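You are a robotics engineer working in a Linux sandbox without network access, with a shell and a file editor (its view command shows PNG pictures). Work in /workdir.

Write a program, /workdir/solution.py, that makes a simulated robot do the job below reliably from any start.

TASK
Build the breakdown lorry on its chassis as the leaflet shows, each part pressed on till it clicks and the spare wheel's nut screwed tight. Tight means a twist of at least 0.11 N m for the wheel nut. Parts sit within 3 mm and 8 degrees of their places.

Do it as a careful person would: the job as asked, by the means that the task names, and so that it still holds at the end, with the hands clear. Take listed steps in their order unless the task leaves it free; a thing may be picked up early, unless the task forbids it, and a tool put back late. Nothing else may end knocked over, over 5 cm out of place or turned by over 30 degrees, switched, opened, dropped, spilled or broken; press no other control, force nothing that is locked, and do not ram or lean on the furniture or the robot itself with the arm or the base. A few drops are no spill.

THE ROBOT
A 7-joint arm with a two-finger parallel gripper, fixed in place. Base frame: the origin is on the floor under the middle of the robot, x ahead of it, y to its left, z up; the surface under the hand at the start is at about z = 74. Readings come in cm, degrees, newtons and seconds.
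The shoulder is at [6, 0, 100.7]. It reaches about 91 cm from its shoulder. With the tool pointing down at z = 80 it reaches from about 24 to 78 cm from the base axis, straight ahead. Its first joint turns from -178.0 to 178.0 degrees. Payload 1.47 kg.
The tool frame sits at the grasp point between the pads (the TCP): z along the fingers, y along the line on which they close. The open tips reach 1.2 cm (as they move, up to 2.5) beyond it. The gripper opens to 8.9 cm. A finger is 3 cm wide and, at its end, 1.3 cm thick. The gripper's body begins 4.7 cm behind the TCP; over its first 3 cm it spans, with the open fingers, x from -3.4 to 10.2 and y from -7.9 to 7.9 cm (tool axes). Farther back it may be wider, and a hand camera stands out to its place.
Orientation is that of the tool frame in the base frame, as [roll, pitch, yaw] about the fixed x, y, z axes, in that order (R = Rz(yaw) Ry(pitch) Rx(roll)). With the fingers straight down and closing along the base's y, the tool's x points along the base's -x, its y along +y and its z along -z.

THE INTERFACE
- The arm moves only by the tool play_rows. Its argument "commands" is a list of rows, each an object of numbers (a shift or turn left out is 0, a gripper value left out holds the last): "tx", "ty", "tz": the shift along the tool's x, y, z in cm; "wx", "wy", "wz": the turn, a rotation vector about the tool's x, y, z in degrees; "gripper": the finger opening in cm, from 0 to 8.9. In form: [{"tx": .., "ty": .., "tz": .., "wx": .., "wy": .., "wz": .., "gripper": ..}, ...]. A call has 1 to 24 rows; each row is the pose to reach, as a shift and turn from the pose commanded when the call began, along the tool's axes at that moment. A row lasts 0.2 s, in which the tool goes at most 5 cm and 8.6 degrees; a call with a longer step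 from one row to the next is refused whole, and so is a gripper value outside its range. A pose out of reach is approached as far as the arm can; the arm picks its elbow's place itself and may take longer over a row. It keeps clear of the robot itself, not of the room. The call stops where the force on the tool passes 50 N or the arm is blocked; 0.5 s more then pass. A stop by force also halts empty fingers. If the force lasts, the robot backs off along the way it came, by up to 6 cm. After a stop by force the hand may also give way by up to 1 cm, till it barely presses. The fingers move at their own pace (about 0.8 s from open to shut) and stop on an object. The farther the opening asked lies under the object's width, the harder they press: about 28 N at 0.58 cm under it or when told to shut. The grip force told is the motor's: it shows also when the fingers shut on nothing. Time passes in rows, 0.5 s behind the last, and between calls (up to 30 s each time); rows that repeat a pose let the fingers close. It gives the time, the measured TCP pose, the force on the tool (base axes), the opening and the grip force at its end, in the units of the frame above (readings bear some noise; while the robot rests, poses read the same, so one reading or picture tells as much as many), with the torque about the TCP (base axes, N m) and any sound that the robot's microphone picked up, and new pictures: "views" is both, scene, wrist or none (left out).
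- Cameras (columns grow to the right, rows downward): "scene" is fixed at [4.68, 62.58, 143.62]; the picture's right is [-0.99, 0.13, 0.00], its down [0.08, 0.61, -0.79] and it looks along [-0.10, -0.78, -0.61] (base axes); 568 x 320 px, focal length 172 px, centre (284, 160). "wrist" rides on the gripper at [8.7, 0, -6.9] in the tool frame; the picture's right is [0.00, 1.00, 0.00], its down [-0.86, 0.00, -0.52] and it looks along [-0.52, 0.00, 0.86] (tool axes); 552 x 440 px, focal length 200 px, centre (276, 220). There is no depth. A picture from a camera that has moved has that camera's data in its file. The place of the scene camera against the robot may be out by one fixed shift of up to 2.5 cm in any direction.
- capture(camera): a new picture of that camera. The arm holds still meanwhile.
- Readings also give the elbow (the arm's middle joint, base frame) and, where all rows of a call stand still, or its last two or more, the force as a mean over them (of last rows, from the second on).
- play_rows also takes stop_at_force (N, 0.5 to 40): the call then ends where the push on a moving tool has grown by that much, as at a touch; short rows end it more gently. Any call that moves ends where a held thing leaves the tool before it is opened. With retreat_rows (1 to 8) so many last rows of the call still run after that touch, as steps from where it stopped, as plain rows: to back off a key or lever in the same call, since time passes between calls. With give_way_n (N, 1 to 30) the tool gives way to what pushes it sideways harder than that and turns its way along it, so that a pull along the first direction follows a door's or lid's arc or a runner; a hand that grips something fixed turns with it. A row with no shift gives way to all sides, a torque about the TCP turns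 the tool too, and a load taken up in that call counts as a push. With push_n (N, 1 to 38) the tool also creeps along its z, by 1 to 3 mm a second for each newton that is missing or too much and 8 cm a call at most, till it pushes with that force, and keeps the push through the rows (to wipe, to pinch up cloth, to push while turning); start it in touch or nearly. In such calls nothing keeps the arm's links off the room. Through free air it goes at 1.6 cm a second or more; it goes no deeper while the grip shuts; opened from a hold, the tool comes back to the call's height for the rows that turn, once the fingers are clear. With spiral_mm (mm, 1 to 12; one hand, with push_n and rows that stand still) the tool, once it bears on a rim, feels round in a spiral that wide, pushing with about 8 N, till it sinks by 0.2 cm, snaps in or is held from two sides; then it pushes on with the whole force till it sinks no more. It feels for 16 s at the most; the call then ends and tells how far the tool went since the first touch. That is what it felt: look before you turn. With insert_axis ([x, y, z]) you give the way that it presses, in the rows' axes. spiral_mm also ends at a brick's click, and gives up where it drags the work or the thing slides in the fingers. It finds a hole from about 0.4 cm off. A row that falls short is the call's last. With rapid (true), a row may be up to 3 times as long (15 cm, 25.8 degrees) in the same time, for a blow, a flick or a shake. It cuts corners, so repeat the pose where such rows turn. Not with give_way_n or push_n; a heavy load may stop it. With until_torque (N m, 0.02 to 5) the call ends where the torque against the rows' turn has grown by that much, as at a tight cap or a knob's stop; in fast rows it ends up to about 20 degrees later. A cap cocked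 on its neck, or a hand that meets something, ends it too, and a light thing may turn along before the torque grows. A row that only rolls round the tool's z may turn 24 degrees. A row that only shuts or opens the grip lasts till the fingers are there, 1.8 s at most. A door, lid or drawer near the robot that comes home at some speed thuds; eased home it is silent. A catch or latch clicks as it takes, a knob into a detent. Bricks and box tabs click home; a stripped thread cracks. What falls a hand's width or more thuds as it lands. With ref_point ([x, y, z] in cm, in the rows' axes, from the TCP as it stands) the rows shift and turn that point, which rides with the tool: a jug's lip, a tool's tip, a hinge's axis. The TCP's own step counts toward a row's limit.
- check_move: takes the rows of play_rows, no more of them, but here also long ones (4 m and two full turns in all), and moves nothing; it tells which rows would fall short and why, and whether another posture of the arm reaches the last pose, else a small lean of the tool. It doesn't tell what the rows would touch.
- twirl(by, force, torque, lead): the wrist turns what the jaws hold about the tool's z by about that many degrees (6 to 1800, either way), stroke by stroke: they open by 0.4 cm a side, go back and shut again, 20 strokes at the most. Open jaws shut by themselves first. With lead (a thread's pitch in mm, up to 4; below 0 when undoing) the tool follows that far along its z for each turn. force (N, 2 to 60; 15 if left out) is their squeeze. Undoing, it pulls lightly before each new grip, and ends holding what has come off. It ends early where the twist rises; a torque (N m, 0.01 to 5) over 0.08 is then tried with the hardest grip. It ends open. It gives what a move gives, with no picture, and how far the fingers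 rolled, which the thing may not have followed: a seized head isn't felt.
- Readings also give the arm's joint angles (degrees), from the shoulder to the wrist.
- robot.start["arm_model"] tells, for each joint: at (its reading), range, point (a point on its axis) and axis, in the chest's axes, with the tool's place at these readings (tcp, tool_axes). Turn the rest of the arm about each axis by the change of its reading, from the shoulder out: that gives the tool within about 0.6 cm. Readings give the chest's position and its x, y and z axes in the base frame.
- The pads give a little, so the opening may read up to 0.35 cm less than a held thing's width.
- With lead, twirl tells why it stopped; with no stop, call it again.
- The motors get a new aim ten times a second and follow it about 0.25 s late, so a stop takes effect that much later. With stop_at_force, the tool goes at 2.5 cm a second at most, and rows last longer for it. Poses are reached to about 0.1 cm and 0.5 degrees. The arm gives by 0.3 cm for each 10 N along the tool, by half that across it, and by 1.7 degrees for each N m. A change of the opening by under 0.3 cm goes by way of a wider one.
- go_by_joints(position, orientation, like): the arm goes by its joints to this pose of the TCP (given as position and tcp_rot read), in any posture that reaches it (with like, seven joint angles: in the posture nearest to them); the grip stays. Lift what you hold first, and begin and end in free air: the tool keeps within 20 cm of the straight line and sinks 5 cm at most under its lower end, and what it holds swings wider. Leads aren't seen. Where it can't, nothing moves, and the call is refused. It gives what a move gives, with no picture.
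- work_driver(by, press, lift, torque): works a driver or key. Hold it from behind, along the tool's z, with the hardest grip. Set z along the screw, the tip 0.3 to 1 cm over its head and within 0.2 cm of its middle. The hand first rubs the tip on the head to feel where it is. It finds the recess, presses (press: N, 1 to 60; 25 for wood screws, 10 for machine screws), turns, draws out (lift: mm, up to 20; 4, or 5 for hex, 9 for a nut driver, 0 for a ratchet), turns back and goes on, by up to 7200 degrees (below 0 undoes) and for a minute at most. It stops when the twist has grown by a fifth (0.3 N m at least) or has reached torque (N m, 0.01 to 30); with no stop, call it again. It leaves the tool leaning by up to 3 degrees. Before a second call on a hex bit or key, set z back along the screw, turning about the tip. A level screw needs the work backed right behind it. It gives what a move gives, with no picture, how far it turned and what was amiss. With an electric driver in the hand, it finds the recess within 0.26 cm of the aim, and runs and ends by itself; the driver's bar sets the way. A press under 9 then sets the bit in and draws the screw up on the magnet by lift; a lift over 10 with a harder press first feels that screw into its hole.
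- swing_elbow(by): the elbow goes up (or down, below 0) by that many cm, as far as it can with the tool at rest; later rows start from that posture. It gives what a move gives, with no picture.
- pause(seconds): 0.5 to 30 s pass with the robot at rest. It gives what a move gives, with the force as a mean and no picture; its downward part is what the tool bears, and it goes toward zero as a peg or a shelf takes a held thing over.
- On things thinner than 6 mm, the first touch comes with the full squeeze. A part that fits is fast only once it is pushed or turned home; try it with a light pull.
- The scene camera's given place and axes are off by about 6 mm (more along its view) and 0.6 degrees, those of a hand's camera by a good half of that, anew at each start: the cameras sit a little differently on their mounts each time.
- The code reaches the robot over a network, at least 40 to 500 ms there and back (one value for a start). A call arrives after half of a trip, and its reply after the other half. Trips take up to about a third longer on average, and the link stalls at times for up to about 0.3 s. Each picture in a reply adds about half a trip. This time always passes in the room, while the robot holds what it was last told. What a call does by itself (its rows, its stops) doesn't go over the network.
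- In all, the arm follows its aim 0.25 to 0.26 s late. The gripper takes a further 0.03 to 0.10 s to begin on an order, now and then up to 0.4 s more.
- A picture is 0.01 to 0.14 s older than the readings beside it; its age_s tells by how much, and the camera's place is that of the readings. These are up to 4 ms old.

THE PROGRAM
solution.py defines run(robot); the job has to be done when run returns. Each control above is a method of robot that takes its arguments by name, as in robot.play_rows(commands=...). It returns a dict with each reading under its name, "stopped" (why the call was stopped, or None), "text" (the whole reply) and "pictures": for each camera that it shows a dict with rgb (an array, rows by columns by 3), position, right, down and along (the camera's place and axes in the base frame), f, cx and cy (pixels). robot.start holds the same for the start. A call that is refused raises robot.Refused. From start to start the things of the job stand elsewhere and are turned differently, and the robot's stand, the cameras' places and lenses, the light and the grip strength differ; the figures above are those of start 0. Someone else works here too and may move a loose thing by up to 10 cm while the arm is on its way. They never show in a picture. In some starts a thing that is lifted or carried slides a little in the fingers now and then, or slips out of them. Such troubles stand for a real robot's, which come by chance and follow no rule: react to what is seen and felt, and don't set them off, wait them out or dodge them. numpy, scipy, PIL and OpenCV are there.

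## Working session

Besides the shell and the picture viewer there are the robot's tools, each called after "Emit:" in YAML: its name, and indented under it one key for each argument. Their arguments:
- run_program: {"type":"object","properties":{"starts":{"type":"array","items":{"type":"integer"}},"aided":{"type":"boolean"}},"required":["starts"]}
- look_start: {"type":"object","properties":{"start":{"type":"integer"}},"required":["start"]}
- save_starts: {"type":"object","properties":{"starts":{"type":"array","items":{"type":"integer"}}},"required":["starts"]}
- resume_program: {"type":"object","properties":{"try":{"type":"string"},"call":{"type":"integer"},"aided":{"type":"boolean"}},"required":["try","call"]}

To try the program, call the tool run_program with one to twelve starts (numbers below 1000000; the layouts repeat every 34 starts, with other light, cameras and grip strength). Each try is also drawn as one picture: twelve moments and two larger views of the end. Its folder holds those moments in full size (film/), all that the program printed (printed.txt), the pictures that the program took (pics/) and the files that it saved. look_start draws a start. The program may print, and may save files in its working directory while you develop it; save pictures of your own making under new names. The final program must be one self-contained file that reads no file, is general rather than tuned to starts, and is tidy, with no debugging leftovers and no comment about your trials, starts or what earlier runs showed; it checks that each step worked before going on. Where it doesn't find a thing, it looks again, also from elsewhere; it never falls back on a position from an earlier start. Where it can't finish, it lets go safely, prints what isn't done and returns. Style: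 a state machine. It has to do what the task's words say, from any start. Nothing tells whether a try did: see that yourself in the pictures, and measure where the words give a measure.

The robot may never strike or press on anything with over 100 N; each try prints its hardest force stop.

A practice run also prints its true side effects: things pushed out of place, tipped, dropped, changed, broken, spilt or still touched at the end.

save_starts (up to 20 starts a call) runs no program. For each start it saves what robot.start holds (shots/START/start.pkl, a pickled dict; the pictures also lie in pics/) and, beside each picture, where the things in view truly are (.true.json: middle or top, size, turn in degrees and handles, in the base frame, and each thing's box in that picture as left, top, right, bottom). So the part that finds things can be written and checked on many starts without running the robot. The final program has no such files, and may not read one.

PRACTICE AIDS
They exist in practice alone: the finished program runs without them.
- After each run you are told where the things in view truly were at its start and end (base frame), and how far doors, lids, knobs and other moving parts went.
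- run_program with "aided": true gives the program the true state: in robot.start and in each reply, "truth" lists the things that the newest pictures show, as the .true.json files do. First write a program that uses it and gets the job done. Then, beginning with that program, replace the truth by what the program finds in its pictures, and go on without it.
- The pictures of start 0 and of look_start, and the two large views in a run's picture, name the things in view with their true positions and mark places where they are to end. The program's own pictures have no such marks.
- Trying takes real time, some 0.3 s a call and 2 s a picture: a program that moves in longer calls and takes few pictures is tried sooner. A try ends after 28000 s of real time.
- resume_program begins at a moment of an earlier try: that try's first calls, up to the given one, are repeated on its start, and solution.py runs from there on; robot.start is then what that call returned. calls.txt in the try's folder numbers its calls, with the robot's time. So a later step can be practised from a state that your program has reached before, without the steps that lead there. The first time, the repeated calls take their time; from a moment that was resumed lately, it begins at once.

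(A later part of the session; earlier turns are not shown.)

```bash
cd /workdir && cat src/e_bench.py src/f_plan.py
```

```text
# ----------------------------------------------------------------- the bench

CELL = 0.6
GRID = np.stack(np.meshgrid(np.arange(-20, 105, CELL), np.arange(-100, 100, CELL), [TABLE], indexing="ij"), -1)[:, :, 0]
SEEN, SURE = 0.45, 0.56


def cell_of(points):
    return tuple(np.clip(np.rint((points - GRID[0, 0])[:, :2] / CELL).astype(int), 0, np.array(GRID.shape[:2]) - 1).T)


class Part:
    """A loose part, with the verdict on its latest sighting."""

    def __init__(self, kind, at, score=0.0, weight=0.0):
        self.kind, self.at, self.score, self.weight = kind, at, score, weight

    @property
    def middle(self):
        return apply(self.at, self.kind.shape.middle)

    @property
    def body(self):
        return self.kind.shape, self.at

    def share_within(self, shape, at, skin):
        """How much of the part lies in a shape, or less than the skin outside it."""
        if np.linalg.norm(self.middle - apply(at, shape.middle)) > self.kind.shape.radius + shape.radius:
            return 0
        return (shape.depth(apply(inv(at) @ self.at, self.kind.shape.cloud[::3])) < skin).mean()

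    def overlaps(self, other):
        return max(a.share_within(b.kind.hull, b.at, 0.05) for a, b in ((self, other), (other, self))) > 0.15


def largest_patches(mask, least_area):
    """Convex outlines, in grid indices, of the patches of a mask; the largest comes first."""
    mask = cv2.morphologyEx(mask.astype(np.uint8), cv2.MORPH_OPEN, np.ones((3, 3), np.uint8))
    outlines = [cv2.convexHull(o) for o in cv2.findContours(mask, cv2.RETR_EXTERNAL, cv2.CHAIN_APPROX_SIMPLE)[0]]
    return sorted([o for o in outlines if cv2.contourArea(o) * CELL ** 2 > least_area], key=cv2.contourArea)[::-1]


class Bench:
    """What is known of the table: the trays, the chassis with what is mounted on it, and the loose parts."""

    def __init__(self):
        self.chassis, self.table = None, None
        self.trays, self.mounted, self.loose, self.mirages = [], [], [], []
        self.built = Shape(chassis_solids(), 0.2)

    def mount(self, part, place):
        """Counts a loose part to the lorry."""
        self.loose.remove(part)
        self.mounted.append((part.kind, place))
        self.built = Shape(chassis_solids() + [(colour, apply(at, corners)) for kind, at in self.mounted
                                               for colour, corners in kind.solids], 0.2)

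    # ---- what stands where

    def lorry(self):
        return [] if self.chassis is None else [(self.built, self.chassis), (UNDERCARRIAGE, self.chassis)]

    def bodies(self, but=None):
        return self.lorry() + self.trays + [part.body for part in self.loose if part is not but]

    def points_near(self, point, reach, but=None):
        """Points on everything that stands within reach of a point, seen from above."""
        clouds = [apply(at, shape.cloud) for shape, at in self.bodies(but)
                  if np.hypot(*(apply(at, shape.middle) - point)[:2]) < reach + shape.radius]
        points = np.vstack(clouds + [np.zeros((0, 3))])
        return points[np.hypot(*(points - point)[:, :2].T) < reach]

    def relief(self, reach, but=None):
        """For each cell of the grid, the highest top within reach."""
        tops = np.full(GRID.shape[:2], TABLE, np.float32)
        points = self.points_near(GRID[0, 0], np.inf, but)
        np.maximum.at(tops, cell_of(points), points[:, 2])
        return cv2.dilate(tops, cv2.getStructuringElement(cv2.MORPH_ELLIPSE, (2 * round(reach / CELL) + 1,) * 2))

    def floor(self, points):
        on_tray = np.zeros(points.shape[:-1], bool)
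        for rim, at in self.trays:
            on_tray |= (np.abs(apply(inv(at), points)[..., :2]) < rim.high[:2] - 0.4).all(-1)
        return TABLE + TRAY_FLOOR * on_tray

    def by_leaflet(self, points):
        """The leaflet stands behind the lorry."""
        local = apply(inv(self.chassis), points)
        behind = -np.sign(inv(self.chassis)[1, 3]) * local[..., 1]
        return (behind > 19 + 0.25 * (points[..., 2] - TABLE)) & (np.abs(local[..., 0]) < 30) & (points[..., 2] < 103)

    def free_spots(self, part):
        """A few places within easy reach where a part can be put down well clear of everything else."""
        free = self.table & ~self.by_leaflet(GRID) & (self.relief(0, part) <= TABLE)
        room = cv2.distanceTransform(free.astype(np.uint8), cv2.DIST_L2, 5) * CELL
        merit = np.minimum(room, 11) - 0.4 * np.maximum(np.abs(np.linalg.norm(GRID[..., :2], axis=2) - 60) - 6, 0)
        merit -= 0.02 * np.linalg.norm(GRID - part.middle, axis=2) + 99 * (room < part.kind.shape.radius + 1.5)
        spots = []
        while len(spots) < 3 and merit.max() > -20:
            spot = GRID.reshape(-1, 3)[merit.argmax()]
            spots.append(np.r_[spot[:2], self.floor(spot)])
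            merit[np.linalg.norm(GRID - spot, axis=2) < 12] = -99
        return spots

    # ---- reading the pictures

    def plan_view(self, views, layer, height=0.0, bodies=()):
        """A layer of the pictures laid on the table and averaged; zero where none of them shows it."""
        total, weight = np.zeros(GRID.shape[:2]), np.full(GRID.shape[:2], 1e-12)
        for view in views:
            pixels = view.project(GRID + height * Z)
            share = view.pick(view.free > view.cover(bodies), pixels) / ((GRID - view.eye) ** 2).sum(2) ** 2
            total, weight = total + share * view.pick(layer(view), pixels), weight + share
        return total / weight

    def find_table(self, views):
        green, neutral = COLOURS.index("tray"), COLOURS.index("table")
        patches = largest_patches(self.plan_view(views, lambda view: view.bare) > 0.4, 1000)
        if not patches:
            return False
        top = cv2.fillConvexPoly(np.zeros(GRID.shape[:2], np.uint8), patches[0], 1)
        self.table = cv2.erode(top, np.ones((5, 5))) > 0
        greenness = self.plan_view(views, lambda view: view.paints[green] - view.paints[neutral], 0.8, self.lorry())
        self.trays = []
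        for outline in largest_patches((greenness > 0) & self.table, 200):
            (column, row), size, angle = cv2.minAreaRect(outline)
            centre = GRID[0, 0] + CELL * np.array([row, column, 0])
            self.trays.append((tray_rim(*CELL * (np.array(size) + 0.5) / 2), pose(centre, rot(Z * (90 - angle)))))
        return True

    def sights(self, views, cells, bodies):
        """Each view with its clear pixels and the cells for which it is among the three nearest."""
        clear = [view.free > view.cover(bodies) for view in views]
        distance = np.array([np.where(view.pick(mask, view.project(cells + Z)), np.linalg.norm(cells - view.eye, axis=1), np.inf)
                             for view, mask in zip(views, clear)])
        chosen = (distance <= np.sort(distance, axis=0)[min(2, len(views) - 1)]) & (distance < 65)
        return [(view, mask, np.flatnonzero(mine)) for view, mask, mine in zip(views, clear, chosen) if mine.any()]

    @staticmethod
    def best_views(views, point, count=3):
        shown = [view for view in views if view.shows(point[None])[0] and np.linalg.norm(view.eye - point) < 65]
        return sorted(shown, key=lambda view: np.linalg.norm(view.eye - point))[:count]

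    def find_chassis(self, views):
        inner = cv2.erode(self.table.astype(np.uint8), np.ones((15, 15), np.uint8)) > 0
        dark = self.plan_view(views, lambda view: view.paints[COLOURS.index("black")], 3)
        cells = GRID[::2, ::2][(inner & (cv2.blur(dark, (45, 45)) > 0.06))[::2, ::2]] + DECK_HEIGHT * Z
        if not len(cells):
            return False
        attitudes, found = [spin(Z, yaw) for yaw in range(0, 180, 4)], []
        for at in likely_poses(self.sights(views, cells, []), CHASSIS_OUTLINE, attitudes, cells, 3):
            near = self.best_views(views, at[:3, 3])
            for turn in (0, 180):
                guess = snap_to(near, self.built, at @ spin(Z, turn), twist_grid((1.2, 1.2, 0, 0, 0, 3)))
                guess = fit(near, self.built, guess, stiffness((1, 1, 0.001, 0.01, 0.01, 3)))[0]
                found.append((judge(near, self.built, guess)[0] + judge(near, CHASSIS_OUTLINE, guess)[0], guess))
        self.chassis = max(found, key=lambda pair: pair[0])[1] if found else None
        return bool(found)

    def busy(self, views, bodies):
        """The cells of the table on which all the pictures show something that is not yet accounted for."""
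        def layer(view):
            return cv2.dilate(np.maximum(1.5 * np.abs(view.grain), 1 - 2 * view.bare).clip(0, 1), np.ones((5, 5)))

        local = np.abs(apply(inv(self.chassis), GRID)[..., :2])
        under_lorry = (local < (13, 6.8)).all(2) | (local < (15.3, 4)).all(2)
        return (self.plan_view(views, layer, 1.0, bodies) > 0.6) & self.table & ~self.by_leaflet(GRID) & ~under_lorry

    @staticmethod
    def verdict(views, kind, at, others):
        score, weight = judge(views, kind.shape, at, others)
        return Part(kind, at, score ** 0.8 * stands_out(views, kind.shape, at, others) ** 0.2, weight)

    def sighting(self, views, kind, at, others):
        """A part fitted near a rough pose by sliding and turning it on its floor."""
        if not views:
            return Part(kind, at)
        at = snap_to(views, kind.shape, at, twist_grid((0.5, 0.5, 0, 0, 0, 9), 5), others, 6)
        at = fit(views, kind.shape, at, stiffness((1, 1, 0.003, 0.02, 0.02, 5)), others, (3, 2, 1.5))[0]
        return self.verdict(views, kind, at, others)

    def leaning(self, views, part, others):
        """A part fitted freely, since it may lean on something."""
        shape, at = part.kind.shape, part.at
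        for spans, reach in (((0.8, 0.8, 0.8, 18, 18, 9), 14), ((0.3, 0.3, 0.3, 7, 7, 4), 7)):
            twists = twist_grid(spans, 5)
            twists[:, :3] += np.cross(np.radians(twists[:, 3:]), at[:3, 3] - apply(at, shape.middle))
            at = snap_to(views, shape, at, twists, others, reach)
        at = fit(views, shape, at, stiffness((1, 1, 1, 8, 8, 5)), others, (4, 3, 2, 1.5, 1.5))[0]
        sunk = apply(at, shape.vertices)[:, 2].min() < TABLE - 0.3
        return Part(part.kind, at) if sunk else self.verdict(views, part.kind, at, others)

    def candidates(self, views, kinds, toppled, cells, masks):
        """Sightings of some kinds on some cells, upright only or lying anyhow; pixels under the masks are left out."""
        sights, bodies, found = self.sights(views, cells, masks), self.bodies(), []
        for kind in sorted(set(kinds), key=lambda kind: kind.name):
            tinted = np.zeros(len(cells))
            for view, _, mine in sights:
                tint = cv2.dilate(view.paints[kind.paints].max(0), np.ones((9, 9)))
                tinted[mine] += view.pick(tint, view.project(cells[mine] + Z))
            keep = tinted > 0.4
            if not keep.any():
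                continue
            kept = [(view, clear, (np.cumsum(keep) - 1)[mine[keep[mine]]]) for view, clear, mine in sights if keep[mine].any()]
            step = 10 if kind.shape.radius > 4 else 15
            attitudes = [spin(Z, yaw) @ rest for rest in (kind.rests if toppled else kind.rests[:1])
                         for yaw in range(0, 360 // kind.turns if abs(rest[2, 2]) > 0.99 else 360, step)]
            for at in likely_poses(kept, kind.shape, attitudes, cells[keep], 3 + 2 * kinds.count(kind) + 3 * toppled):
                found.append(self.sighting(self.best_views(views, apply(at, kind.shape.middle)), kind, at, bodies))
        return found

    def has_room(self, part):
        fixed = any(part.share_within(shape, at, -0.1) > 0.1 for shape, at in self.lorry() + self.trays)
        return not fixed and not any(part.overlaps(other) for other in self.loose)

    def accept(self, found, least):
        """Takes the best sightings of missing kinds for loose parts."""
        for part in sorted(found, key=lambda part: -part.score):
            misled = any(kind is part.kind and np.linalg.norm(part.middle - spot) < 2 for kind, spot in self.mirages)
            if part.score > least + 0.1 * misled and part.kind in self.missing() and self.has_room(part):
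                self.loose.append(part)

    def find_parts(self, views, least):
        """Looks on the table for the missing parts: first for upright ones, then for ones that lie or lean anyhow."""
        found = []
        for toppled in (False, True):
            if self.missing():
                cells = GRID[self.busy(views, self.bodies())]
                cells[:, 2] = self.floor(cells)
                found += self.candidates(views, self.missing(), toppled, cells, self.bodies())
                self.accept(found, least if toppled else SURE)
        self.try_leaning(views, found, least)

    def find_on_lorry(self, views):
        over = (np.abs(apply(inv(self.chassis), GRID)[..., :2]) < (16, 6)).all(2)
        cells = np.vstack([np.c_[GRID[over][:, :2], self.relief(reach)[over]] for reach in (0.6, 1.8)])
        found = self.candidates(views, self.missing(), True, cells[cells[:, 2] > TABLE + 3], [])
        self.accept(found, SURE)
        self.try_leaning(views, found, SEEN + 0.05)

    def try_leaning(self, views, found, least):
        hopeful = [part for part in found if part.kind in self.missing() and part.score > 0.25
                   and not any(part.overlaps(other) for other in self.loose)]
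        hopeful = sorted(hopeful, key=lambda part: -part.score)[:4]
        self.accept([self.leaning(self.best_views(views, part.middle), part, self.bodies()) for part in hopeful], least + 0.05)

    def missing(self):
        """The kinds that the leaflet still asks for and that are not among the loose parts."""
        kinds = [KINDS[name] for name, _ in LEAFLET[len(self.mounted):]]
        for part in self.loose:
            kinds.remove(part.kind)
        return kinds

    def review(self, views, least):
        """Checks the loose parts that the pictures should show, and looks for those that are missing."""
        for part in list(self.loose):
            others = self.bodies(but=part)
            points = apply(part.at, part.kind.shape.skin[::5])
            near = [view for view in self.best_views(views, part.middle)
                    if np.linalg.norm(view.eye - part.middle) < 40 and view.shows(points, others).mean() > 0.7]
            if near:
                sighting = self.sighting(near, part.kind, part.at, others)
                if sighting.score < max(SEEN - 0.05, part.score - 0.25):
                    self.loose.remove(part)
                elif np.linalg.norm(sighting.middle - part.middle) > 0.3:
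                    part.at = sighting.at
        self.find_parts(views, least)

    def study(self, views, part, thorough):
        """Settles which way round a part lies, and how, from close pictures. Returns how clear the choice was."""
        kind, others = part.kind, self.bodies(but=part)
        floor, lowest = self.floor(part.middle), apply(part.at, kind.shape.vertices)[:, 2].min()
        starts = [kind.standing(attitude, part.middle, floor if lowest < floor + 1.5 else lowest)
                  for attitude in kind.look_alikes(part.at)]
        starts = [part.at] + [at for at in starts if not kind.same(at, part.at, 4) or abs(at[2, 3] - part.at[2, 3]) > 0.1]
        rivals = sorted((self.sighting(views, kind, at, others) for at in starts), key=lambda rival: -rival.weight)
        for flat in rivals[:6 if thorough or rivals[0].score < SURE else 1]:
            free = self.leaning(views, flat, others)
            if between(free.at[2, :3], flat.at[2, :3]) > 5 or abs(free.middle[2] - flat.middle[2]) > 0.25:
                free.weight -= 10 + 0.05 * abs(free.weight)
                rivals.append(free)
        for rival in rivals:
            rival.weight += 15 * (rival.at[2, 2] > 0.99)
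        self.rivals = rivals = sorted(rivals, key=lambda rival: -rival.weight)
        twin = min(kind.twins, key=lambda twin: apart(rivals[0].at @ twin, part.at)[1])
        part.at, part.score = rivals[0].at @ twin, rivals[0].score
        return rivals[0].weight - max((rival.weight for rival in rivals if not kind.same(rival.at, part.at)), default=-np.inf)

    def track_chassis(self, views, others):
        """Follows the small shifts of the chassis, which stands loose on the table."""
        others = others + self.bodies()[2:]
        at = snap_to(views, self.built, self.chassis, twist_grid((0.3, 0.3, 0, 0, 0, 0.8), 5), others, 8)
        at, share = fit(views, self.built, at, stiffness((0.3, 0.3, 0.001, 0.001, 0.001, 0.5)), others, (3, 2, 1.5, 1.5))
        if share > 0.35:
            self.chassis = at
        return share > 0.35


# ------------------------------------------------------------ choosing grasps

class Grasp:
    """A way to hold a part: the tool's pose in the part's frame and the width between the pads."""

    def __init__(self, tool, width, quality):
        self.tool, self.width, self.quality = tool, width, quality


def grasps_about(kind, axis, corners, angle):
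    """Grasps that close along one axis of a part, the fingers turned by an angle about it."""
    y = np.eye(3)[axis]
    z = rot(y * angle) @ (-Z if axis < 2 else X)
    x = np.cross(y, z)
    low, high = corners.min(0), corners.max(0)
    width, centre = high[axis] - low[axis], (low + high) / 2
    face = np.array(list(itertools.product(*[[centre[k]] if k == axis else np.arange(low[k] + 0.05, high[k], 0.1)
                                             for k in range(3)]))) - centre
    across, down = face @ x, face @ z
    own = (kind.shape.cloud - centre) @ np.c_[x, y, z]
    wide = own[np.abs(own[:, 1]) > width / 2 + 0.1]
    weight = (kind.shape.skin.mean(0) - centre) @ x
    sides = [0] if kind.round and angle == 0 and axis < 2 else np.arange(-2, 2.1, 0.4)
    for depth, side in itertools.product((0.7, 0.9, 1.1, 1.3, 1.6, 1.9, 2.3, 2.8), sides):
        tip = down.min() + depth
        touched = (np.abs(across - side) < 1.5) & (down < tip)
        if touched.sum() < 55 or tip > down.max() + 0.2:
            continue
        offset = np.array([side, 0, tip - tip_reach(width)])
        lever = abs(across[touched].mean() - weight)
        quality = min(touched.sum() / 100, 4) ** 0.5 - 0.3 * lever - 0.1 * abs(side) - 0.5 * (width > 7.5)
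        for sign in SIDES:
            flip = np.array([sign, sign, 1])
            if body_clearance((own - offset) * flip) > 0.3 and hand_clearance((wide - offset) * flip, width, width + 1) > 0.2:
                yield Grasp(pose(centre + np.c_[x, y, z] @ offset, np.c_[x, y, z] * flip), width, quality)


@cache
def grasps_of(kind, steepest=180):
    """All grasps of a part whose fingers lean no more than so much from its downward axis, the best first."""
    grasps = [grasp for axis, corners in kind.grips for angle in range(-170, 181, 10)
              if (abs(angle) if axis < 2 else 90) <= steepest for grasp in grasps_about(kind, axis, corners, angle)]
    return sorted(grasps, key=lambda grasp: -grasp.quality)


def lean(tool):
    return np.degrees(np.arccos(np.clip(-tool[2, 2], -1, 1)))


class Station:
    """A part in one pose among its surroundings; tells how well the hand fits there with a grasp."""

    def __init__(self, arm, bench, at, but=None, least=0.6):
        self.arm, self.bench, self.at, self.least = arm, bench, at, least
        self.points = bench.points_near(at[:3, 3], 20, but)
        self.postures = {}

    def clearance(self, tool, width, opened):
        corners = apply(tool, hand_corners(width, opened))
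        if self.bench.by_leaflet(corners).any():
            return -1
        heights = corners[:, 2] - np.maximum(self.bench.floor(corners), self.bench.floor(tool[:3, 3]))
        return min(heights.min(), hand_clearance(apply(inv(tool), self.points), width, opened))

    def strain(self, tool):
        """How awkward the arm's posture is, from 0 to 1; None where the tool or its way there is out of reach."""
        key = (*tool[:3, :2].round(1).ravel(), *(tool[:3, 3] // 1.5))
        if key not in self.postures:
            joints = [self.arm.solve(p) for p in (tool, shifted(tool, 7 * Z))]
            self.postures[key] = None if any(j is None for j in joints) else (joints[0][6] / 170) ** 4
        return self.postures[key]

    def merit(self, tool, width):
        """At most zero; None where the grasp cannot be used."""
        if abs(tool[2, 1]) > 0.35 or lean(tool) > 62:
            return None
        room = self.clearance(tool, width, width + self.least)
        strain = self.strain(tool) if room > 0.14 else None
        return None if strain is None else -2 * max(0.45 - room, 0) - 0.2 * max(1 - room, 0) - 0.6 * strain

    def opening(self, tool, width, most):
        """The widest gap, up to so much more than the width, that leaves the fingers some room."""
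        room = min(self.clearance(tool, width, width + self.least), 0.4) - 0.02
        roomy = [e for e in (0.6, 0.8, 1.0, 1.4, 1.8) if e <= most and self.clearance(tool, width, width + e) > room]
        return min(width + max(roomy + [0.5]), OPEN)


class Plan:
    """Take a part with a grasp and bring it to a goal: its place on the lorry, or a free spot on the table."""

    def __init__(self, grasp, goal, final):
        self.grasp, self.goal, self.final = grasp, goal, final


def plan_mounting(arm, bench, part, place, but):
    """The best grasp that serves both where the part lies and at its place on the lorry, or None."""
    pick, goal = Station(arm, bench, part.at, but), Station(arm, bench, bench.chassis @ place, but, least=0)
    best, top = None, -np.inf
    steepest = 0 if part.kind.round else 20
    for grasp in sorted(grasps_of(part.kind, steepest), key=lambda grasp: 0.04 * lean(grasp.tool) - grasp.quality):
        promise = grasp.quality - 0.04 * lean(grasp.tool)
        if promise < top + 0.02:
            break
        picks = [(pick.merit(part.at @ twin @ grasp.tool, grasp.width), k) for k, twin in enumerate(part.kind.twins)]
        picks = [pair for pair in picks if pair[0] is not None]
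        if not picks or promise + max(picks)[0] < top:
            continue
        for twin in part.kind.twins:
            merit = goal.merit(goal.at @ twin @ grasp.tool, grasp.width)
            if merit is not None and promise + max(picks)[0] + merit > top:
                top, first = promise + max(picks)[0] + merit, part.kind.twins[max(picks)[1]]
                best = Plan(Grasp(first @ grasp.tool, grasp.width, top), place @ twin @ inv(first), True)
    return best


class Stance:
    """An attitude in which a part can be let go so that it settles into a rest, and the grasps that allow it."""

    def __init__(self, kind, rest, settled, axis, tilt):
        self.rest, self.settled, self.tilt = rest, settled, tilt
        self.at = self.tipped(kind, axis, tilt)
        self.usable = bare_table_grasps(kind, self.at) & (np.abs(grasp_table(kind)[0][:, axis, 1]) > 0.9)
        heights = [apply(self.tipped(kind, axis, tilt * more), kind.shape.skin.mean(0))[2] for more in (1.4, 1.5)]
        self.usable &= heights[1] >= heights[0]

    def tipped(self, kind, axis, tilt):
        at = spin(self.settled[:3, axis], tilt) @ self.settled
        return shifted(at, -Z * apply(at, kind.shape.vertices)[:, 2].min())


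@cache
def grasp_table(kind):
    """Of all a part's grasps: the tool's axes, the hand's corners and the quality."""
    grasps = grasps_of(kind)
    corners = [apply(grasp.tool, hand_corners(grasp.width, grasp.width + 0.6)) for grasp in grasps]
    return np.array([g.tool[:3, :3] for g in grasps]), np.array(corners), np.array([g.quality for g in grasps])


def bare_table_grasps(kind, at):
    axes, corners, _ = grasp_table(kind)
    up = at[2, :3]
    room = (corners @ up).min(1) - (kind.shape.vertices @ up).min()
    return (room > 0.22) & (axes[:, :, 2] @ up < -np.cos(np.radians(62))) & (np.abs(axes[:, :, 1] @ up) < 0.35)


@cache
def stances_of(kind):
    """All stances of a part, and for each rest the number of moves that it takes to stand the part upright."""
    stances = [Stance(kind, index, rest @ twin, axis, tilt)
               for index, rest in enumerate(kind.rests) for twin in kind.twins[:None if index else 1]
               for axis in range(3) if abs((rest @ twin)[2, axis]) < 0.2 for tilt in (0, -10, 10, -20, 20)]
    stances = [stance for stance in stances if stance.usable.any()]
    moves = [0] + [9] * (len(kind.rests) - 1)
    for _ in range(3):
        for start, end in itertools.product(stances, stances):
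            if not start.tilt and moves[end.rest] + 1 < moves[start.rest] and (start.usable & end.usable).any():
                moves[start.rest] = moves[end.rest] + 1
    return stances, moves


def set_down_choices(kind, at):
    """(twin, grasp, stance, moves left): those that leave the fewest moves, and of them the safest, come first."""
    stances, moves = stances_of(kind)
    axes, _, quality = grasp_table(kind)
    choices = []
    for twin, stance in itertools.product(kind.twins, stances):
        index = np.flatnonzero(bare_table_grasps(kind, at @ twin) & stance.usable)
        upright = -axes[index, :, 2] @ ((at @ twin)[2, :3] + stance.at[2, :3])
        merit = quality[index] + 0.8 * upright - 0.015 * abs(stance.tilt) - 10 * moves[stance.rest]
        choices += [(m, twin, grasps_of(kind)[i], stance, moves[stance.rest]) for m, i in zip(merit, index)]
    return sorted(choices, key=lambda choice: -choice[0])


def plan_set_down(arm, bench, part, place):
    """A move to a free spot, from where the part is nearer to being mounted at its place; or None."""
    kind, pick = part.kind, Station(arm, bench, part.at, part)
    choices = []
    for merit, twin, grasp, stance, left in set_down_choices(kind, part.at):
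        if len(choices) > 30 or choices and merit < max(choice[0] for choice in choices):
            break
        fit_here = pick.merit(part.at @ twin @ grasp.tool, grasp.width)
        if fit_here is not None:
            choices.append((merit + fit_here, twin, grasp, stance, left))
    for _, twin, grasp, stance, left in sorted(choices, key=lambda choice: -choice[0])[:3]:
        landings = []
        for spot, yaw in itertools.product(bench.free_spots(part), range(0, 360, 30)):
            frame = pose(spot, rot(Z * yaw)) @ pose(apply(stance.settled, kind.shape.middle) * (-1, -1, 0))
            merit = Station(arm, bench, frame @ stance.at, part).merit(frame @ stance.at @ grasp.tool, grasp.width)
            if merit is not None:
                landings.append((merit - 0.002 * np.linalg.norm(spot - part.middle), frame))
        for _, frame in sorted(landings, key=lambda landing: -landing[0])[:12]:
            if place is None or can_go_on(arm, bench, Part(kind, frame @ stance.settled), part, place, left):
                return Plan(Grasp(twin @ grasp.tool, grasp.width, 0), frame @ stance.at @ inv(twin), False)
    return None


def can_go_on(arm, bench, moved, part, place, left):
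    if not left:
        return plan_mounting(arm, bench, moved, place, part) is not None
    pick = Station(arm, bench, moved.at, part)
    return any(pick.merit(moved.at @ twin @ grasp.tool, grasp.width) is not None
               for _, twin, grasp, _, after in set_down_choices(moved.kind, moved.at)[:200] if after < left)
```

```bash
cd /workdir && cat src/g_job.py dev/z_debug.py dev/build.sh dev/resume.py
```

```text
# --------------------------------------------------------- the state machine

NUT_TORQUE, NUT_PITCH = 0.15, 1.0
MOST_TRIES = 8


class Unfinished(Exception):
    """The job cannot be carried on."""


class Builder:
    """Each state is a method that returns the next state, or None at the end."""

    def __init__(self, robot):
        self.arm, self.bench, self.camera = Arm(robot), Bench(), Camera()
        self.part = self.plan = self.held = None
        self.views, self.tries, self.presses = [], 0, 0

    def run(self):
        state = self.begin
        while state:
            try:
                state = state()
            except Dropped:
                state = self.dropped
            except Blocked as trouble:
                print(f"{state.__name__}: {trouble}")
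                state = self.recover
            except Unfinished as reason:
                print(f"Giving up: {reason}.")
                state = self.give_up

    # ---- moving and looking

    @property
    def step(self):
        name, place = LEAFLET[len(self.bench.mounted)]
        return KINDS[name], pose(place)

    def hanging(self):
        """Points, in the tool frame, that bound the hand and what it holds."""
        corners = hand_corners(0, OPEN)
        return corners if self.held is None else np.vstack([corners, apply(self.held, self.part.kind.shape.vertices)])

    def safe_height(self, tool):
        """How high the tool point must be here to pass over everything."""
        corners = apply(tool, self.hanging())
        tops = self.bench.points_near(tool[:3, 3], 14, self.part if self.held is not None else None)[:, 2]
        return tops.max(initial=TABLE + TRAY_RIM) + 1.5 + tool[2, 3] - corners[:, 2].min()

    def travel(self, target, gap=None, **options):
        """Goes to a pose over everything on the table and in front of the leaflet."""
        arm, bench = self.arm, self.bench
        path = arm.arc(arm.pose, target, arm.joints)
        if bench.chassis is not None and any(bench.by_leaflet(apply(p, self.hanging())).any() for p in path[:-1]):
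            midway = bench.chassis[:3, 3] * (0.9, 0.9, 0) + 100 * Z
            arm.move(arm.within_reach(pose((*arm.pose[:2, 3], 100), arm.pose[:3, :3])))
            arm.follow(arm.arc(arm.pose, pose(midway, facing_down(heading(midway))), arm.joints))
            path = arm.arc(arm.pose, target, arm.joints)
        heights = [self.safe_height(p) for p in [arm.pose] + path]
        if any(p[2, 3] < height for p, height in zip([arm.pose] + path, heights)):
            up, over = (shifted(p, Z * max(max(heights) - p[2, 3], 0)) for p in (arm.pose, target))
            path = arm.line(arm.pose, up) + arm.arc(up, over, arm.joints) + arm.line(over, target, 2.5)
        arm.follow(path, gap, **options)

    def picture(self):
        arm = self.arm
        if "wrist" not in (arm.reply.get("pictures") or {}):
            arm.play([arm.pose], views="wrist")
        return View(self.camera, arm.reply["pictures"]["wrist"], arm.pose, arm.gap)

    def look(self, point, turn, distance, lean=0, row=-0.1):
        """A picture of a point, with the hand turned so much from facing away from the robot."""
        target = self.camera.aimed(point, heading(point - self.arm.shoulder) + turn, distance, lean, row)
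        while self.bench.chassis is not None and self.bench.by_leaflet(apply(target, self.hanging())).any():
            target = shifted(target, -1.5 * unit(target[:3, 3] * (1, 1, 0)))
        self.travel(self.arm.within_reach(target), OPEN, views="wrist")
        return self.picture()

    def overview(self, spots):
        """Pictures from straight above some (bearing, radius) spots."""
        points = [rot(Z * bearing) @ (radius, 0, TABLE) + self.arm.shoulder * (1, 1, 0) for bearing, radius in spots]
        if np.linalg.norm(points[-1] - self.arm.pose[:3, 3]) < np.linalg.norm(points[0] - self.arm.pose[:3, 3]):
            points.reverse()
        return [self.look(point, 0, 35, 25, -0.1) for point in points]

    def straighten(self):
        """Undoes the sideways drift of the elbow and the winding of the wrist."""
        arm = self.arm
        if abs(arm.joints[2]) > 30 or arm.solve(arm.pose) is None:
            outward = (arm.pose[:3, 3] - arm.shoulder) * (1, 1, 0)
            home = arm.shoulder + unit(outward) * np.clip(np.linalg.norm(outward), 40, 52)
            lifted = shifted(arm.pose, Z * max(self.safe_height(arm.pose) - arm.pose[2, 3], 0))
            arm.play(arm.line(arm.pose, lifted) + arm.line(lifted, pose(home, lifted[:3, :3])))
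            arm.unfold(pose(home, facing_down(heading(outward))))

    def count_try(self, what):
        self.tries += 1
        if self.tries > MOST_TRIES:
            raise Unfinished(what)

    # ---- getting to know the table

    def begin(self):
        start = self.arm.pose[:3, 3]
        bearing = np.clip(heading(start - self.arm.shoulder), -70, 70)
        self.arm.unfold(pose(rot(Z * bearing) @ (42, 0, 104) + self.arm.shoulder * (1, 1, 0), facing_down(bearing)))
        return self.survey

    def survey(self):
        self.count_try("the chassis was not found")
        bench, shift = self.bench, 6 * (self.tries % 3 - 1)
        views = self.overview([(bearing + shift, 56 if k % 2 else 42) for k, bearing in enumerate(range(-72, 73, 18))])
        if not (bench.find_table(views) and bench.find_chassis(views)):
            return self.survey
        self.straighten()
        close = [self.look(apply(bench.chassis, X * x), turn, distance, lean, -0.25)
                 for x, turn, distance, lean in ((0, 0, 23, 20), (4, -80, 19, 0), (0, 0, 20, 0), (-4, 80, 19, 0))]
        rivals = []
        for turn in (0, 180):
            self.camera.mount = CAMERA_MOUNT
            rivals.append((*calibrate(close, bench.built, bench.chassis @ spin(Z, turn)), self.camera.mount))
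            if rivals[-1][1] > 0.54:
                break
        bench.chassis, share, self.camera.mount = max(rivals, key=lambda rival: rival[1])
        if share < 0.42:
            bench.chassis, self.camera.mount = None, CAMERA_MOUNT
            return self.survey
        bench.find_table(views)
        bench.find_parts(views + close, bench.missing())
        self.tries = 0
        return self.choose

    def choose(self):
        """Picks the part for the leaflet's next step."""
        if len(self.bench.mounted) == len(LEAFLET):
            return self.inspect
        kind = self.step[0]
        self.count_try(f"the {kind.name} could not be mounted")
        parts = [part for part in self.bench.loose if part.kind is kind]
        if not parts:
            return self.search
        self.part = parts[(self.tries - 1) // 3 % len(parts)]
        return self.locate

    def search(self):
        """Looks over the whole table again for what is missing."""
        self.straighten()
        middle = heading(self.bench.chassis[:3, 3] - self.arm.shoulder) + 7 * (self.tries % 3 - 1)
        spots = [(middle + turn, 60 if (k + self.tries) % 2 else 42) for k, turn in enumerate(range(-54, 55, 18))]
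        self.bench.review(self.overview(spots))
        return self.choose

    def locate(self):
        """Looks at the part and its neighbours from two sides, and from more while its attitude is in doubt."""
        bench, point = self.bench, self.part.middle
        self.straighten()
        side = 1 if self.arm.joints[6] < 0 else -1
        self.views = [self.look(point, side * turn, 27) for turn in (50, -40)]
        bench.review(self.views)
        if self.part not in bench.loose:
            return self.choose
        for turn, lean in ((-110, -12), (110, -12), (None, 0)):
            if bench.study(self.views, self.part) > 0.025 or turn is None:
                break
            self.views.append(self.look(self.part.middle, side * turn, 19, lean, 0))
        return self.prepare if self.part.score > SEEN - 0.03 else self.choose

    # ---- handling a part

    def prepare(self):
        """Plans a direct move to the lorry, else one by way of a free spot, else clears a neighbour away."""
        arm, bench, part, (kind, place) = self.arm, self.bench, self.part, self.step
        if part.kind is not kind:
            self.plan = plan_set_down(arm, bench, part, None)
        else:
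            self.plan = plan_mounting(arm, bench, part, place, part) or plan_set_down(arm, bench, part, place)
        if self.plan:
            return self.approach
        neighbours = [other for other in bench.loose if other.kind is not kind and part.kind is kind
                      and np.linalg.norm(other.middle - part.middle) < 5 + other.kind.shape.radius + kind.shape.radius]
        for other in sorted(neighbours, key=lambda other: np.linalg.norm(other.middle - part.middle)):
            if plan_set_down(arm, bench, other, None):
                self.part = other
                return self.locate
        return self.choose

    def approach(self):
        """Checks the part from just above it, then goes down round it."""
        arm, bench, part, grasp = self.arm, self.bench, self.part, self.plan.grasp
        shape, others = part.kind.shape, bench.bodies(but=part)
        gap = Station(arm, bench, part.at, part).opening(part.at @ grasp.tool, grasp.width, 1.8)
        above = pose(-Z * 5.5)
        self.travel(part.at @ grasp.tool @ above, gap, views="wrist")
        view = self.picture()
        spread = (0.5, 0.5, 0.003, 0.02, 0.02, 0.01 if part.kind.round else 2)
        at = snap_to([view], shape, part.at, twist_grid((0.3, 0.3, 0, 0, 0, 0), 5), others, 6)
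        at = fit([view] + self.views, shape, at, stiffness(spread), others, (3, 2, 1.5, 1.5))[0]
        if judge([view], shape, at, others) < 0.35 or apart(at, part.at)[0] > 0.6:
            arm.move(shifted(arm.pose, 4 * Z))
            return self.choose
        part.at = at
        target = at @ grasp.tool
        arm.follow(arm.line(arm.pose, target @ pose(-Z * 3.5), 1.5))
        arm.follow(arm.line(arm.pose, target, 0.4), stop_at_force=6)
        arm.settle(target)
        return self.grip

    def grip(self):
        arm, part, grasp = self.arm, self.part, self.plan.grasp
        opened = arm.gap
        arm.set_gap(0)
        if abs(arm.gap - grasp.width + 0.1) > 0.4:
            arm.set_gap(max(opened, arm.gap + 0.6))
            arm.move(arm.pose @ pose(-Z * 6))
            return self.choose
        self.held, self.presses = inv(grasp.tool), 0
        arm.move(shifted(arm.pose, 3 * Z), pace=1)
        return self.carry

    def carry(self):
        hover = shifted(self.target(), Z * (BOLT_TOP + 1 if self.part.kind.round else 3))
        self.arm.sounds.clear()
        self.travel(hover, views="wrist")
        return self.align

    def target(self):
        """The tool's pose with the held part at its goal."""
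        return (self.bench.chassis @ self.plan.goal if self.plan.final else self.plan.goal) @ inv(self.held)

    def height(self):
        return self.arm.pose[2, 3] - self.target()[2, 3]

    def align(self):
        """Finds how the part sits between the pads, and where the lorry stands now."""
        view = self.picture()
        self.held = pose_in_hand(view, self.part.kind, self.held)
        if not self.plan.final:
            return self.set_down
        if not self.bench.track_chassis([view], [(self.part.kind.shape, view.tool @ self.held)]):
            print("The lorry is not where it was.")
        return self.press

    def lower(self, depth, force):
        """Lowers the part slowly to a depth under its goal, or until it bears with the force."""
        self.arm.play(self.arm.line(self.arm.pose, shifted(self.target(), -depth * Z), 0.11), stop_at_force=force)

    def seated(self):
        """Whether the wheel is down on the deck, the nut is on its thread, or any other part has clicked."""
        if self.part.kind.round:
            return self.height() < (0.35 if self.part.kind is WHEEL else 0.85)
        return any("snap" in sound for sound in self.arm.sounds)

    def press(self):
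        arm, kind = self.arm, self.part.kind
        lead = BOLT_TOP - self.step[1][2, 3] if kind.round else STUD_HEIGHT
        start = shifted(self.target(), Z * (lead + 0.35))
        arm.follow(arm.line(arm.pose, start, 0.6), stop_at_force=8)
        arm.settle(start, 0.03)
        self.lower(0.12, 4 if kind is NUT else 8)
        if not self.seated() and self.height() < 0.35:
            self.lower(0.7, 15)
        return self.feel if not self.seated() else self.screw if kind is NUT else self.release

    def feel(self):
        """Feels round for the studs or the bolt that the part has missed."""
        arm = self.arm
        arm.play([arm.pose] * 2, push_n=12, spiral_mm=3, insert_axis=(-arm.pose[2, :3]).tolist())
        return self.back_off if not self.seated() else self.screw if self.part.kind is NUT else self.release

    def back_off(self):
        """Lifts a part that has not gone home, to aim anew or to take a new grip."""
        arm = self.arm
        arm.play(arm.line(arm.pose, shifted(arm.pose, 1.2 * Z), 0.15))
        self.presses += 1
        return self.carry if self.presses < 2 else self.put_back

    def put_back(self):
        self.plan = Plan(self.plan.grasp, self.part.at, False)
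        self.tries += 1
        return self.carry

    def screw(self):
        """Turns the nut until its twist has risen to the torque."""
        arm = self.arm
        for _ in range(4):
            reply = arm.call("twirl", by=1200, force=15, torque=NUT_TORQUE, lead=NUT_PITCH)
            note(reply['text'].replace('\n', ' | '), {k: v for k, v in reply.items() if k not in ('text', 'truth', 'pictures')}, self.height())
            if reply["stopped"] or self.height() < -0.15 or 'rose' in reply['text'] or 'twist' in reply['text']:
                break
        return self.release

    def let_go(self):
        """Opens the fingers as far as there is room and draws the hand back."""
        arm = self.arm
        station = Station(arm, self.bench, arm.pose @ self.held, self.part)
        self.held = None
        arm.set_gap(station.opening(arm.pose, self.plan.grasp.width, 1.4))
        arm.play(arm.line(arm.pose, arm.pose @ pose(-Z * 5.5), 1.2), views="wrist")

    def release(self):
        self.let_go()
        self.bench.mount(self.part, self.plan.goal)
        self.tries = 0
        self.picture()
        return self.choose

    def set_down(self):
        arm = self.arm
        arm.follow(arm.line(arm.pose, shifted(self.target(), 0.8 * Z), 0.6), stop_at_force=8)
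        self.lower(0.15, 3)
        self.part.at = arm.pose @ self.held
        self.let_go()
        self.tries -= 1
        return self.choose

    def inspect(self):
        """Looks at the finished lorry, which leaves the hand well clear of it."""
        self.straighten()
        views = [self.look(self.bench.chassis[:3, 3], turn, 30) for turn in (50, -50)]
        return None

    # ---- troubles

    def dropped(self):
        """Looks for the part under the place where it left the fingers."""
        self.held = None
        self.bench.loose.remove(self.part)
        point = np.r_[self.arm.pose[:2, 3], TABLE + 2]
        self.bench.review([self.look(point, turn, 33) for turn in (50, -40)])
        return self.choose

    def recover(self):
        """Draws back after a move that was stopped."""
        self.count_try("the arm is blocked")
        arm = self.arm
        arm.play(arm.line(arm.pose, shifted(arm.pose, 5 * (Z if self.held is not None else -arm.pose[:3, 2])), 1))
        if self.held is not None:
            return self.carry if self.tries < 4 or not self.plan.final else self.put_back
        return self.survey if self.bench.table is None or self.bench.chassis is None else self.choose

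    def give_up(self):
        return None


def run(robot):
    Builder(robot).run()


# ===================== dev only
import pickle as _pk, time as _tm, traceback as _tb, base64 as _b64, zlib as _zl
np.set_printoptions(precision=2, suppress=True, linewidth=200)
_LOG, _OUT, _B, _SNAP = [], [], [], []
_RESUME = None
_TN = {'lorry seat': 'seat', 'lorry cab': 'cab', 'front bumper': 'bumper', 'lorry bonnet': 'bonnet'}
_OX = {'dashboard': -.36, 'bumper': .15, 'bonnet': .07, 'crane jib': -1.3}
def note(*a):
    _OUT.append(' '.join(str(x) for x in a))
    with open('trace.txt', 'a') as f: f.write(_OUT[-1] + '\n')
def _true(b, kind, near):
    T = [t for t in b.arm.reply.get('truth', []) if _TN.get(t['name'], t['name']) == kind.name]
    if not T: return ''
    t = min(T, key=lambda t: np.linalg.norm(np.array(t['centre']) - apply(near, kind.shape.middle))); R = rot(Z * t['yaw'])
    at = pose(np.array([*t['centre'][:2], t['foot_top_z'][0]]) + R @ (X * _OX.get(kind.name, 0)), R)
    d = min(((wrap(heading(near[:, 0]) - heading((at @ w)[:, 0]))) for w in kind.twins), key=abs)
    if t['tilt'] > 45: return f"mid-true {apply(near, kind.shape.middle) - t['centre']} tilt {t['tilt']}"
    return f"est-true {near[:3, 3] - at[:3, 3]} {0 if kind.round else d:.1f} tilt {t['tilt']}"
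_call = Arm.call
def _logged(self, control, **a):
    t0 = _tm.time(); before = self.reply
    try: return _call(self, control, **a)
    finally:
        r = self.reply; b = _B[0]; b.calls += r is not before; b.wait += _tm.time() - t0
        if r is not before and (r.get('stopped') or r.get('heard') or 'left the tool' in r['text'] or 'spiral_mm' in a):
            note('     !', b.calls, b.state, r.get('stopped'), r.get('heard'), r['ft_force'], r['position'], 'LEFT' * ('left the tool' in r['text']), r['text'][r['text'].find('chest axes') + 60:][-300:].replace('\n', ' | ') if 'spiral_mm' in a else '')
Arm.call = _logged
def _state(b):
    B = b.bench
    return dict(state=b.state, call=b.calls, mount=b.camera.mount, held=b.held, part=b.part and (b.part.kind.name, b.part.at), index=B.loose.index(b.part) if b.part in B.loose else None,
                plan=b.plan and (b.plan.grasp.tool, b.plan.grasp.width, b.plan.goal, b.plan.final), tries=b.tries, chassis=B.chassis, loose=[(p.kind.name, p.at, p.score) for p in B.loose],
                mounted=[(k.name, p) for k, p in B.mounted], trays=[(r.high, a) for r, a in B.trays], table=None if B.table is None else _zl.compress(np.packbits(B.table).tobytes()))
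def restore(B, d):
    B.chassis = d['chassis']; B.trays = [(tray_rim(*h[:2]), a) for h, a in d['trays']]
    B.table = None if d['table'] is None else np.unpackbits(np.frombuffer(_zl.decompress(d['table']), np.uint8))[:GRID[..., 0].size].reshape(GRID.shape[:2]) > 0
    B.mounted = [(KINDS[n], p) for n, p in d['mounted'][:-1]]
    for n, p in d['mounted'][-1:]: B.loose = [Part(KINDS[n], p)]; B.mount(B.loose[0], p)
    B.loose = [Part(KINDS[n], a, s) for n, a, s in d['loose']]
_pic = Builder.picture
def _picture(self):
    v = _pic(self)
    _LOG.append(dict(_state(self), jpg=cv2.imencode('.png', v.rgb)[1], f=v.f, tool=v.tool, gap=v.gap, truth=self.arm.reply.get('truth')))
    return v
Builder.picture = _picture
def _wrap(name):
    f = getattr(Builder, name)
    def g(b):
        b.state = name; _SNAP.append(_state(b)); p = b.part; ch = b.bench.chassis; before = {id(q): q for q in b.bench.loose}
        try: nxt = f(b)
        except Exception as e:
            note(f'[{b.calls} {b.arm.reply["t"]:.0f}s] {name} RAISED {e!r}'); raise
        x = ''
        if name == 'survey' and b.bench.chassis is not None: x = f"{b.bench.chassis[:3, 3]} {heading(b.bench.chassis[:, 0]):.1f} mount {twist_from(CAMERA_MOUNT, b.camera.mount)} missing {[k.name for k in b.bench.missing()]}"
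        if name == 'choose' and b.part: x = f'==== {b.part.kind.name} try {b.tries}'
        if name in ('locate', 'search', 'dropped'):
            now = {id(q): q for q in b.bench.loose}
            x = ' '.join([f'-{q.kind.name}' for i, q in before.items() if i not in now] + [f'+{q.kind.name}{q.middle}up{q.at[2, 2]:.1f}s{q.score:.2f}' for i, q in now.items() if i not in before])
        if name == 'locate' and p in b.bench.loose: x += f" views {len(b.views)} scores {np.array([r.score for r in getattr(b.bench, 'rivals', [])][:4])} up {p.at[2, 2]:.2f} {_true(b, p.kind, p.at)}"
        if name == 'prepare' and b.plan: g_ = b.plan.grasp; x = f"final {b.plan.final} w {g_.width:.1f} q {g_.quality:.2f} lean {lean(p.at @ g_.tool):.0f} tip {apply(g_.tool, Z * tip_reach(g_.width))}"
        if name == 'grip': x = f"gap {b.arm.gap} force {b.arm.reply['finger_force']}"
        if name == 'align' and b.held is not None: x = f"chassis {twist_from(ch, b.bench.chassis)[[0, 1, 5]]} {_true(b, p.kind, b.arm.pose @ b.held)}"
        if name in ('press', 'screw', 'feel') and b.held is not None: x = f"off {b.arm.pose[:3, 3] - b.target()[:3, 3]} F {b.arm.force}"
        if name == 'release': x = _true(b, p.kind, b.bench.chassis @ b.plan.goal)
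        if x or nxt is None or name not in ('carry', 'approach', 'begin') or name == 'approach' and nxt != b.grip: note(f'[{b.calls} {b.arm.reply["t"]:.0f}s] {name}>{nxt and nxt.__name__} {x}')
        return nxt
    g.__name__ = name; setattr(Builder, name, g)
for _n in 'begin survey choose search locate prepare approach grip carry align set_down press feel back_off put_back screw release check dropped recover give_up inspect'.split():
    if hasattr(Builder, _n): _wrap(_n)
_init = Builder.__init__
def _i(self, robot):
    self.calls = self.wait = 0; self.state = ''; _B[:] = [self]
    d = _RESUME and _pk.loads(_b64.b64decode(_RESUME))
    if d: robot.start.update(d['model']) if 'arm_model' not in robot.start else None
    _init(self, robot); self.model = {k: robot.start[k] for k in ('arm_model', 'chest position')}
    if d:
        restore(self.bench, d); self.camera.mount, self.held, self.tries, self.calls = d['mount'], d['held'], d['tries'], d['call']
        self.part = None if d['index'] is None else self.bench.loose[d['index']]
        self.plan = d['plan'] and Plan(Grasp(d['plan'][0], d['plan'][1], 0), *d['plan'][2:])
        self.begin = getattr(self, d['state'])
Builder.__init__ = _i
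_run = run
def run(robot):
    t0 = _tm.time()
    try: _run(robot)
    except Exception: note(_tb.format_exc()); print(_tb.format_exc()[-400:])
    b = _B[0]
    _pk.dump(_LOG, open('views.pkl', 'wb')); _pk.dump((_SNAP, b.model), open('snaps.pkl', 'wb'))
    print(f'mounted {len(b.bench.mounted)} pics {len(_LOG)} real {_tm.time() - t0:.0f}s waiting {b.wait:.0f}s')
#!/bin/sh
cd /workdir
if [ "$1" = final ]; then cat src/[a-g]_*.py > solution.py; else cat src/[a-g]_*.py dev/z_debug.py > solution.py; fi
python -c "import solution" && wc -l solution.py
# resume.py run call [state]: appends the builder's state at that call to solution.py
import sys,pickle,base64
S,model=pickle.load(open(f'/workdir/runs/{sys.argv[1]}/snaps.pkl','rb'))
c=[d for d in S if d['call']==int(sys.argv[2]) and (len(sys.argv)<4 or d['state']==sys.argv[3])]
d=dict(c[0],model=model); print(d['state'],d['call'],len(d['mounted']))
open('/workdir/solution.py','a').write(f'_RESUME = {base64.b64encode(pickle.dumps(d))!r}\n')
```

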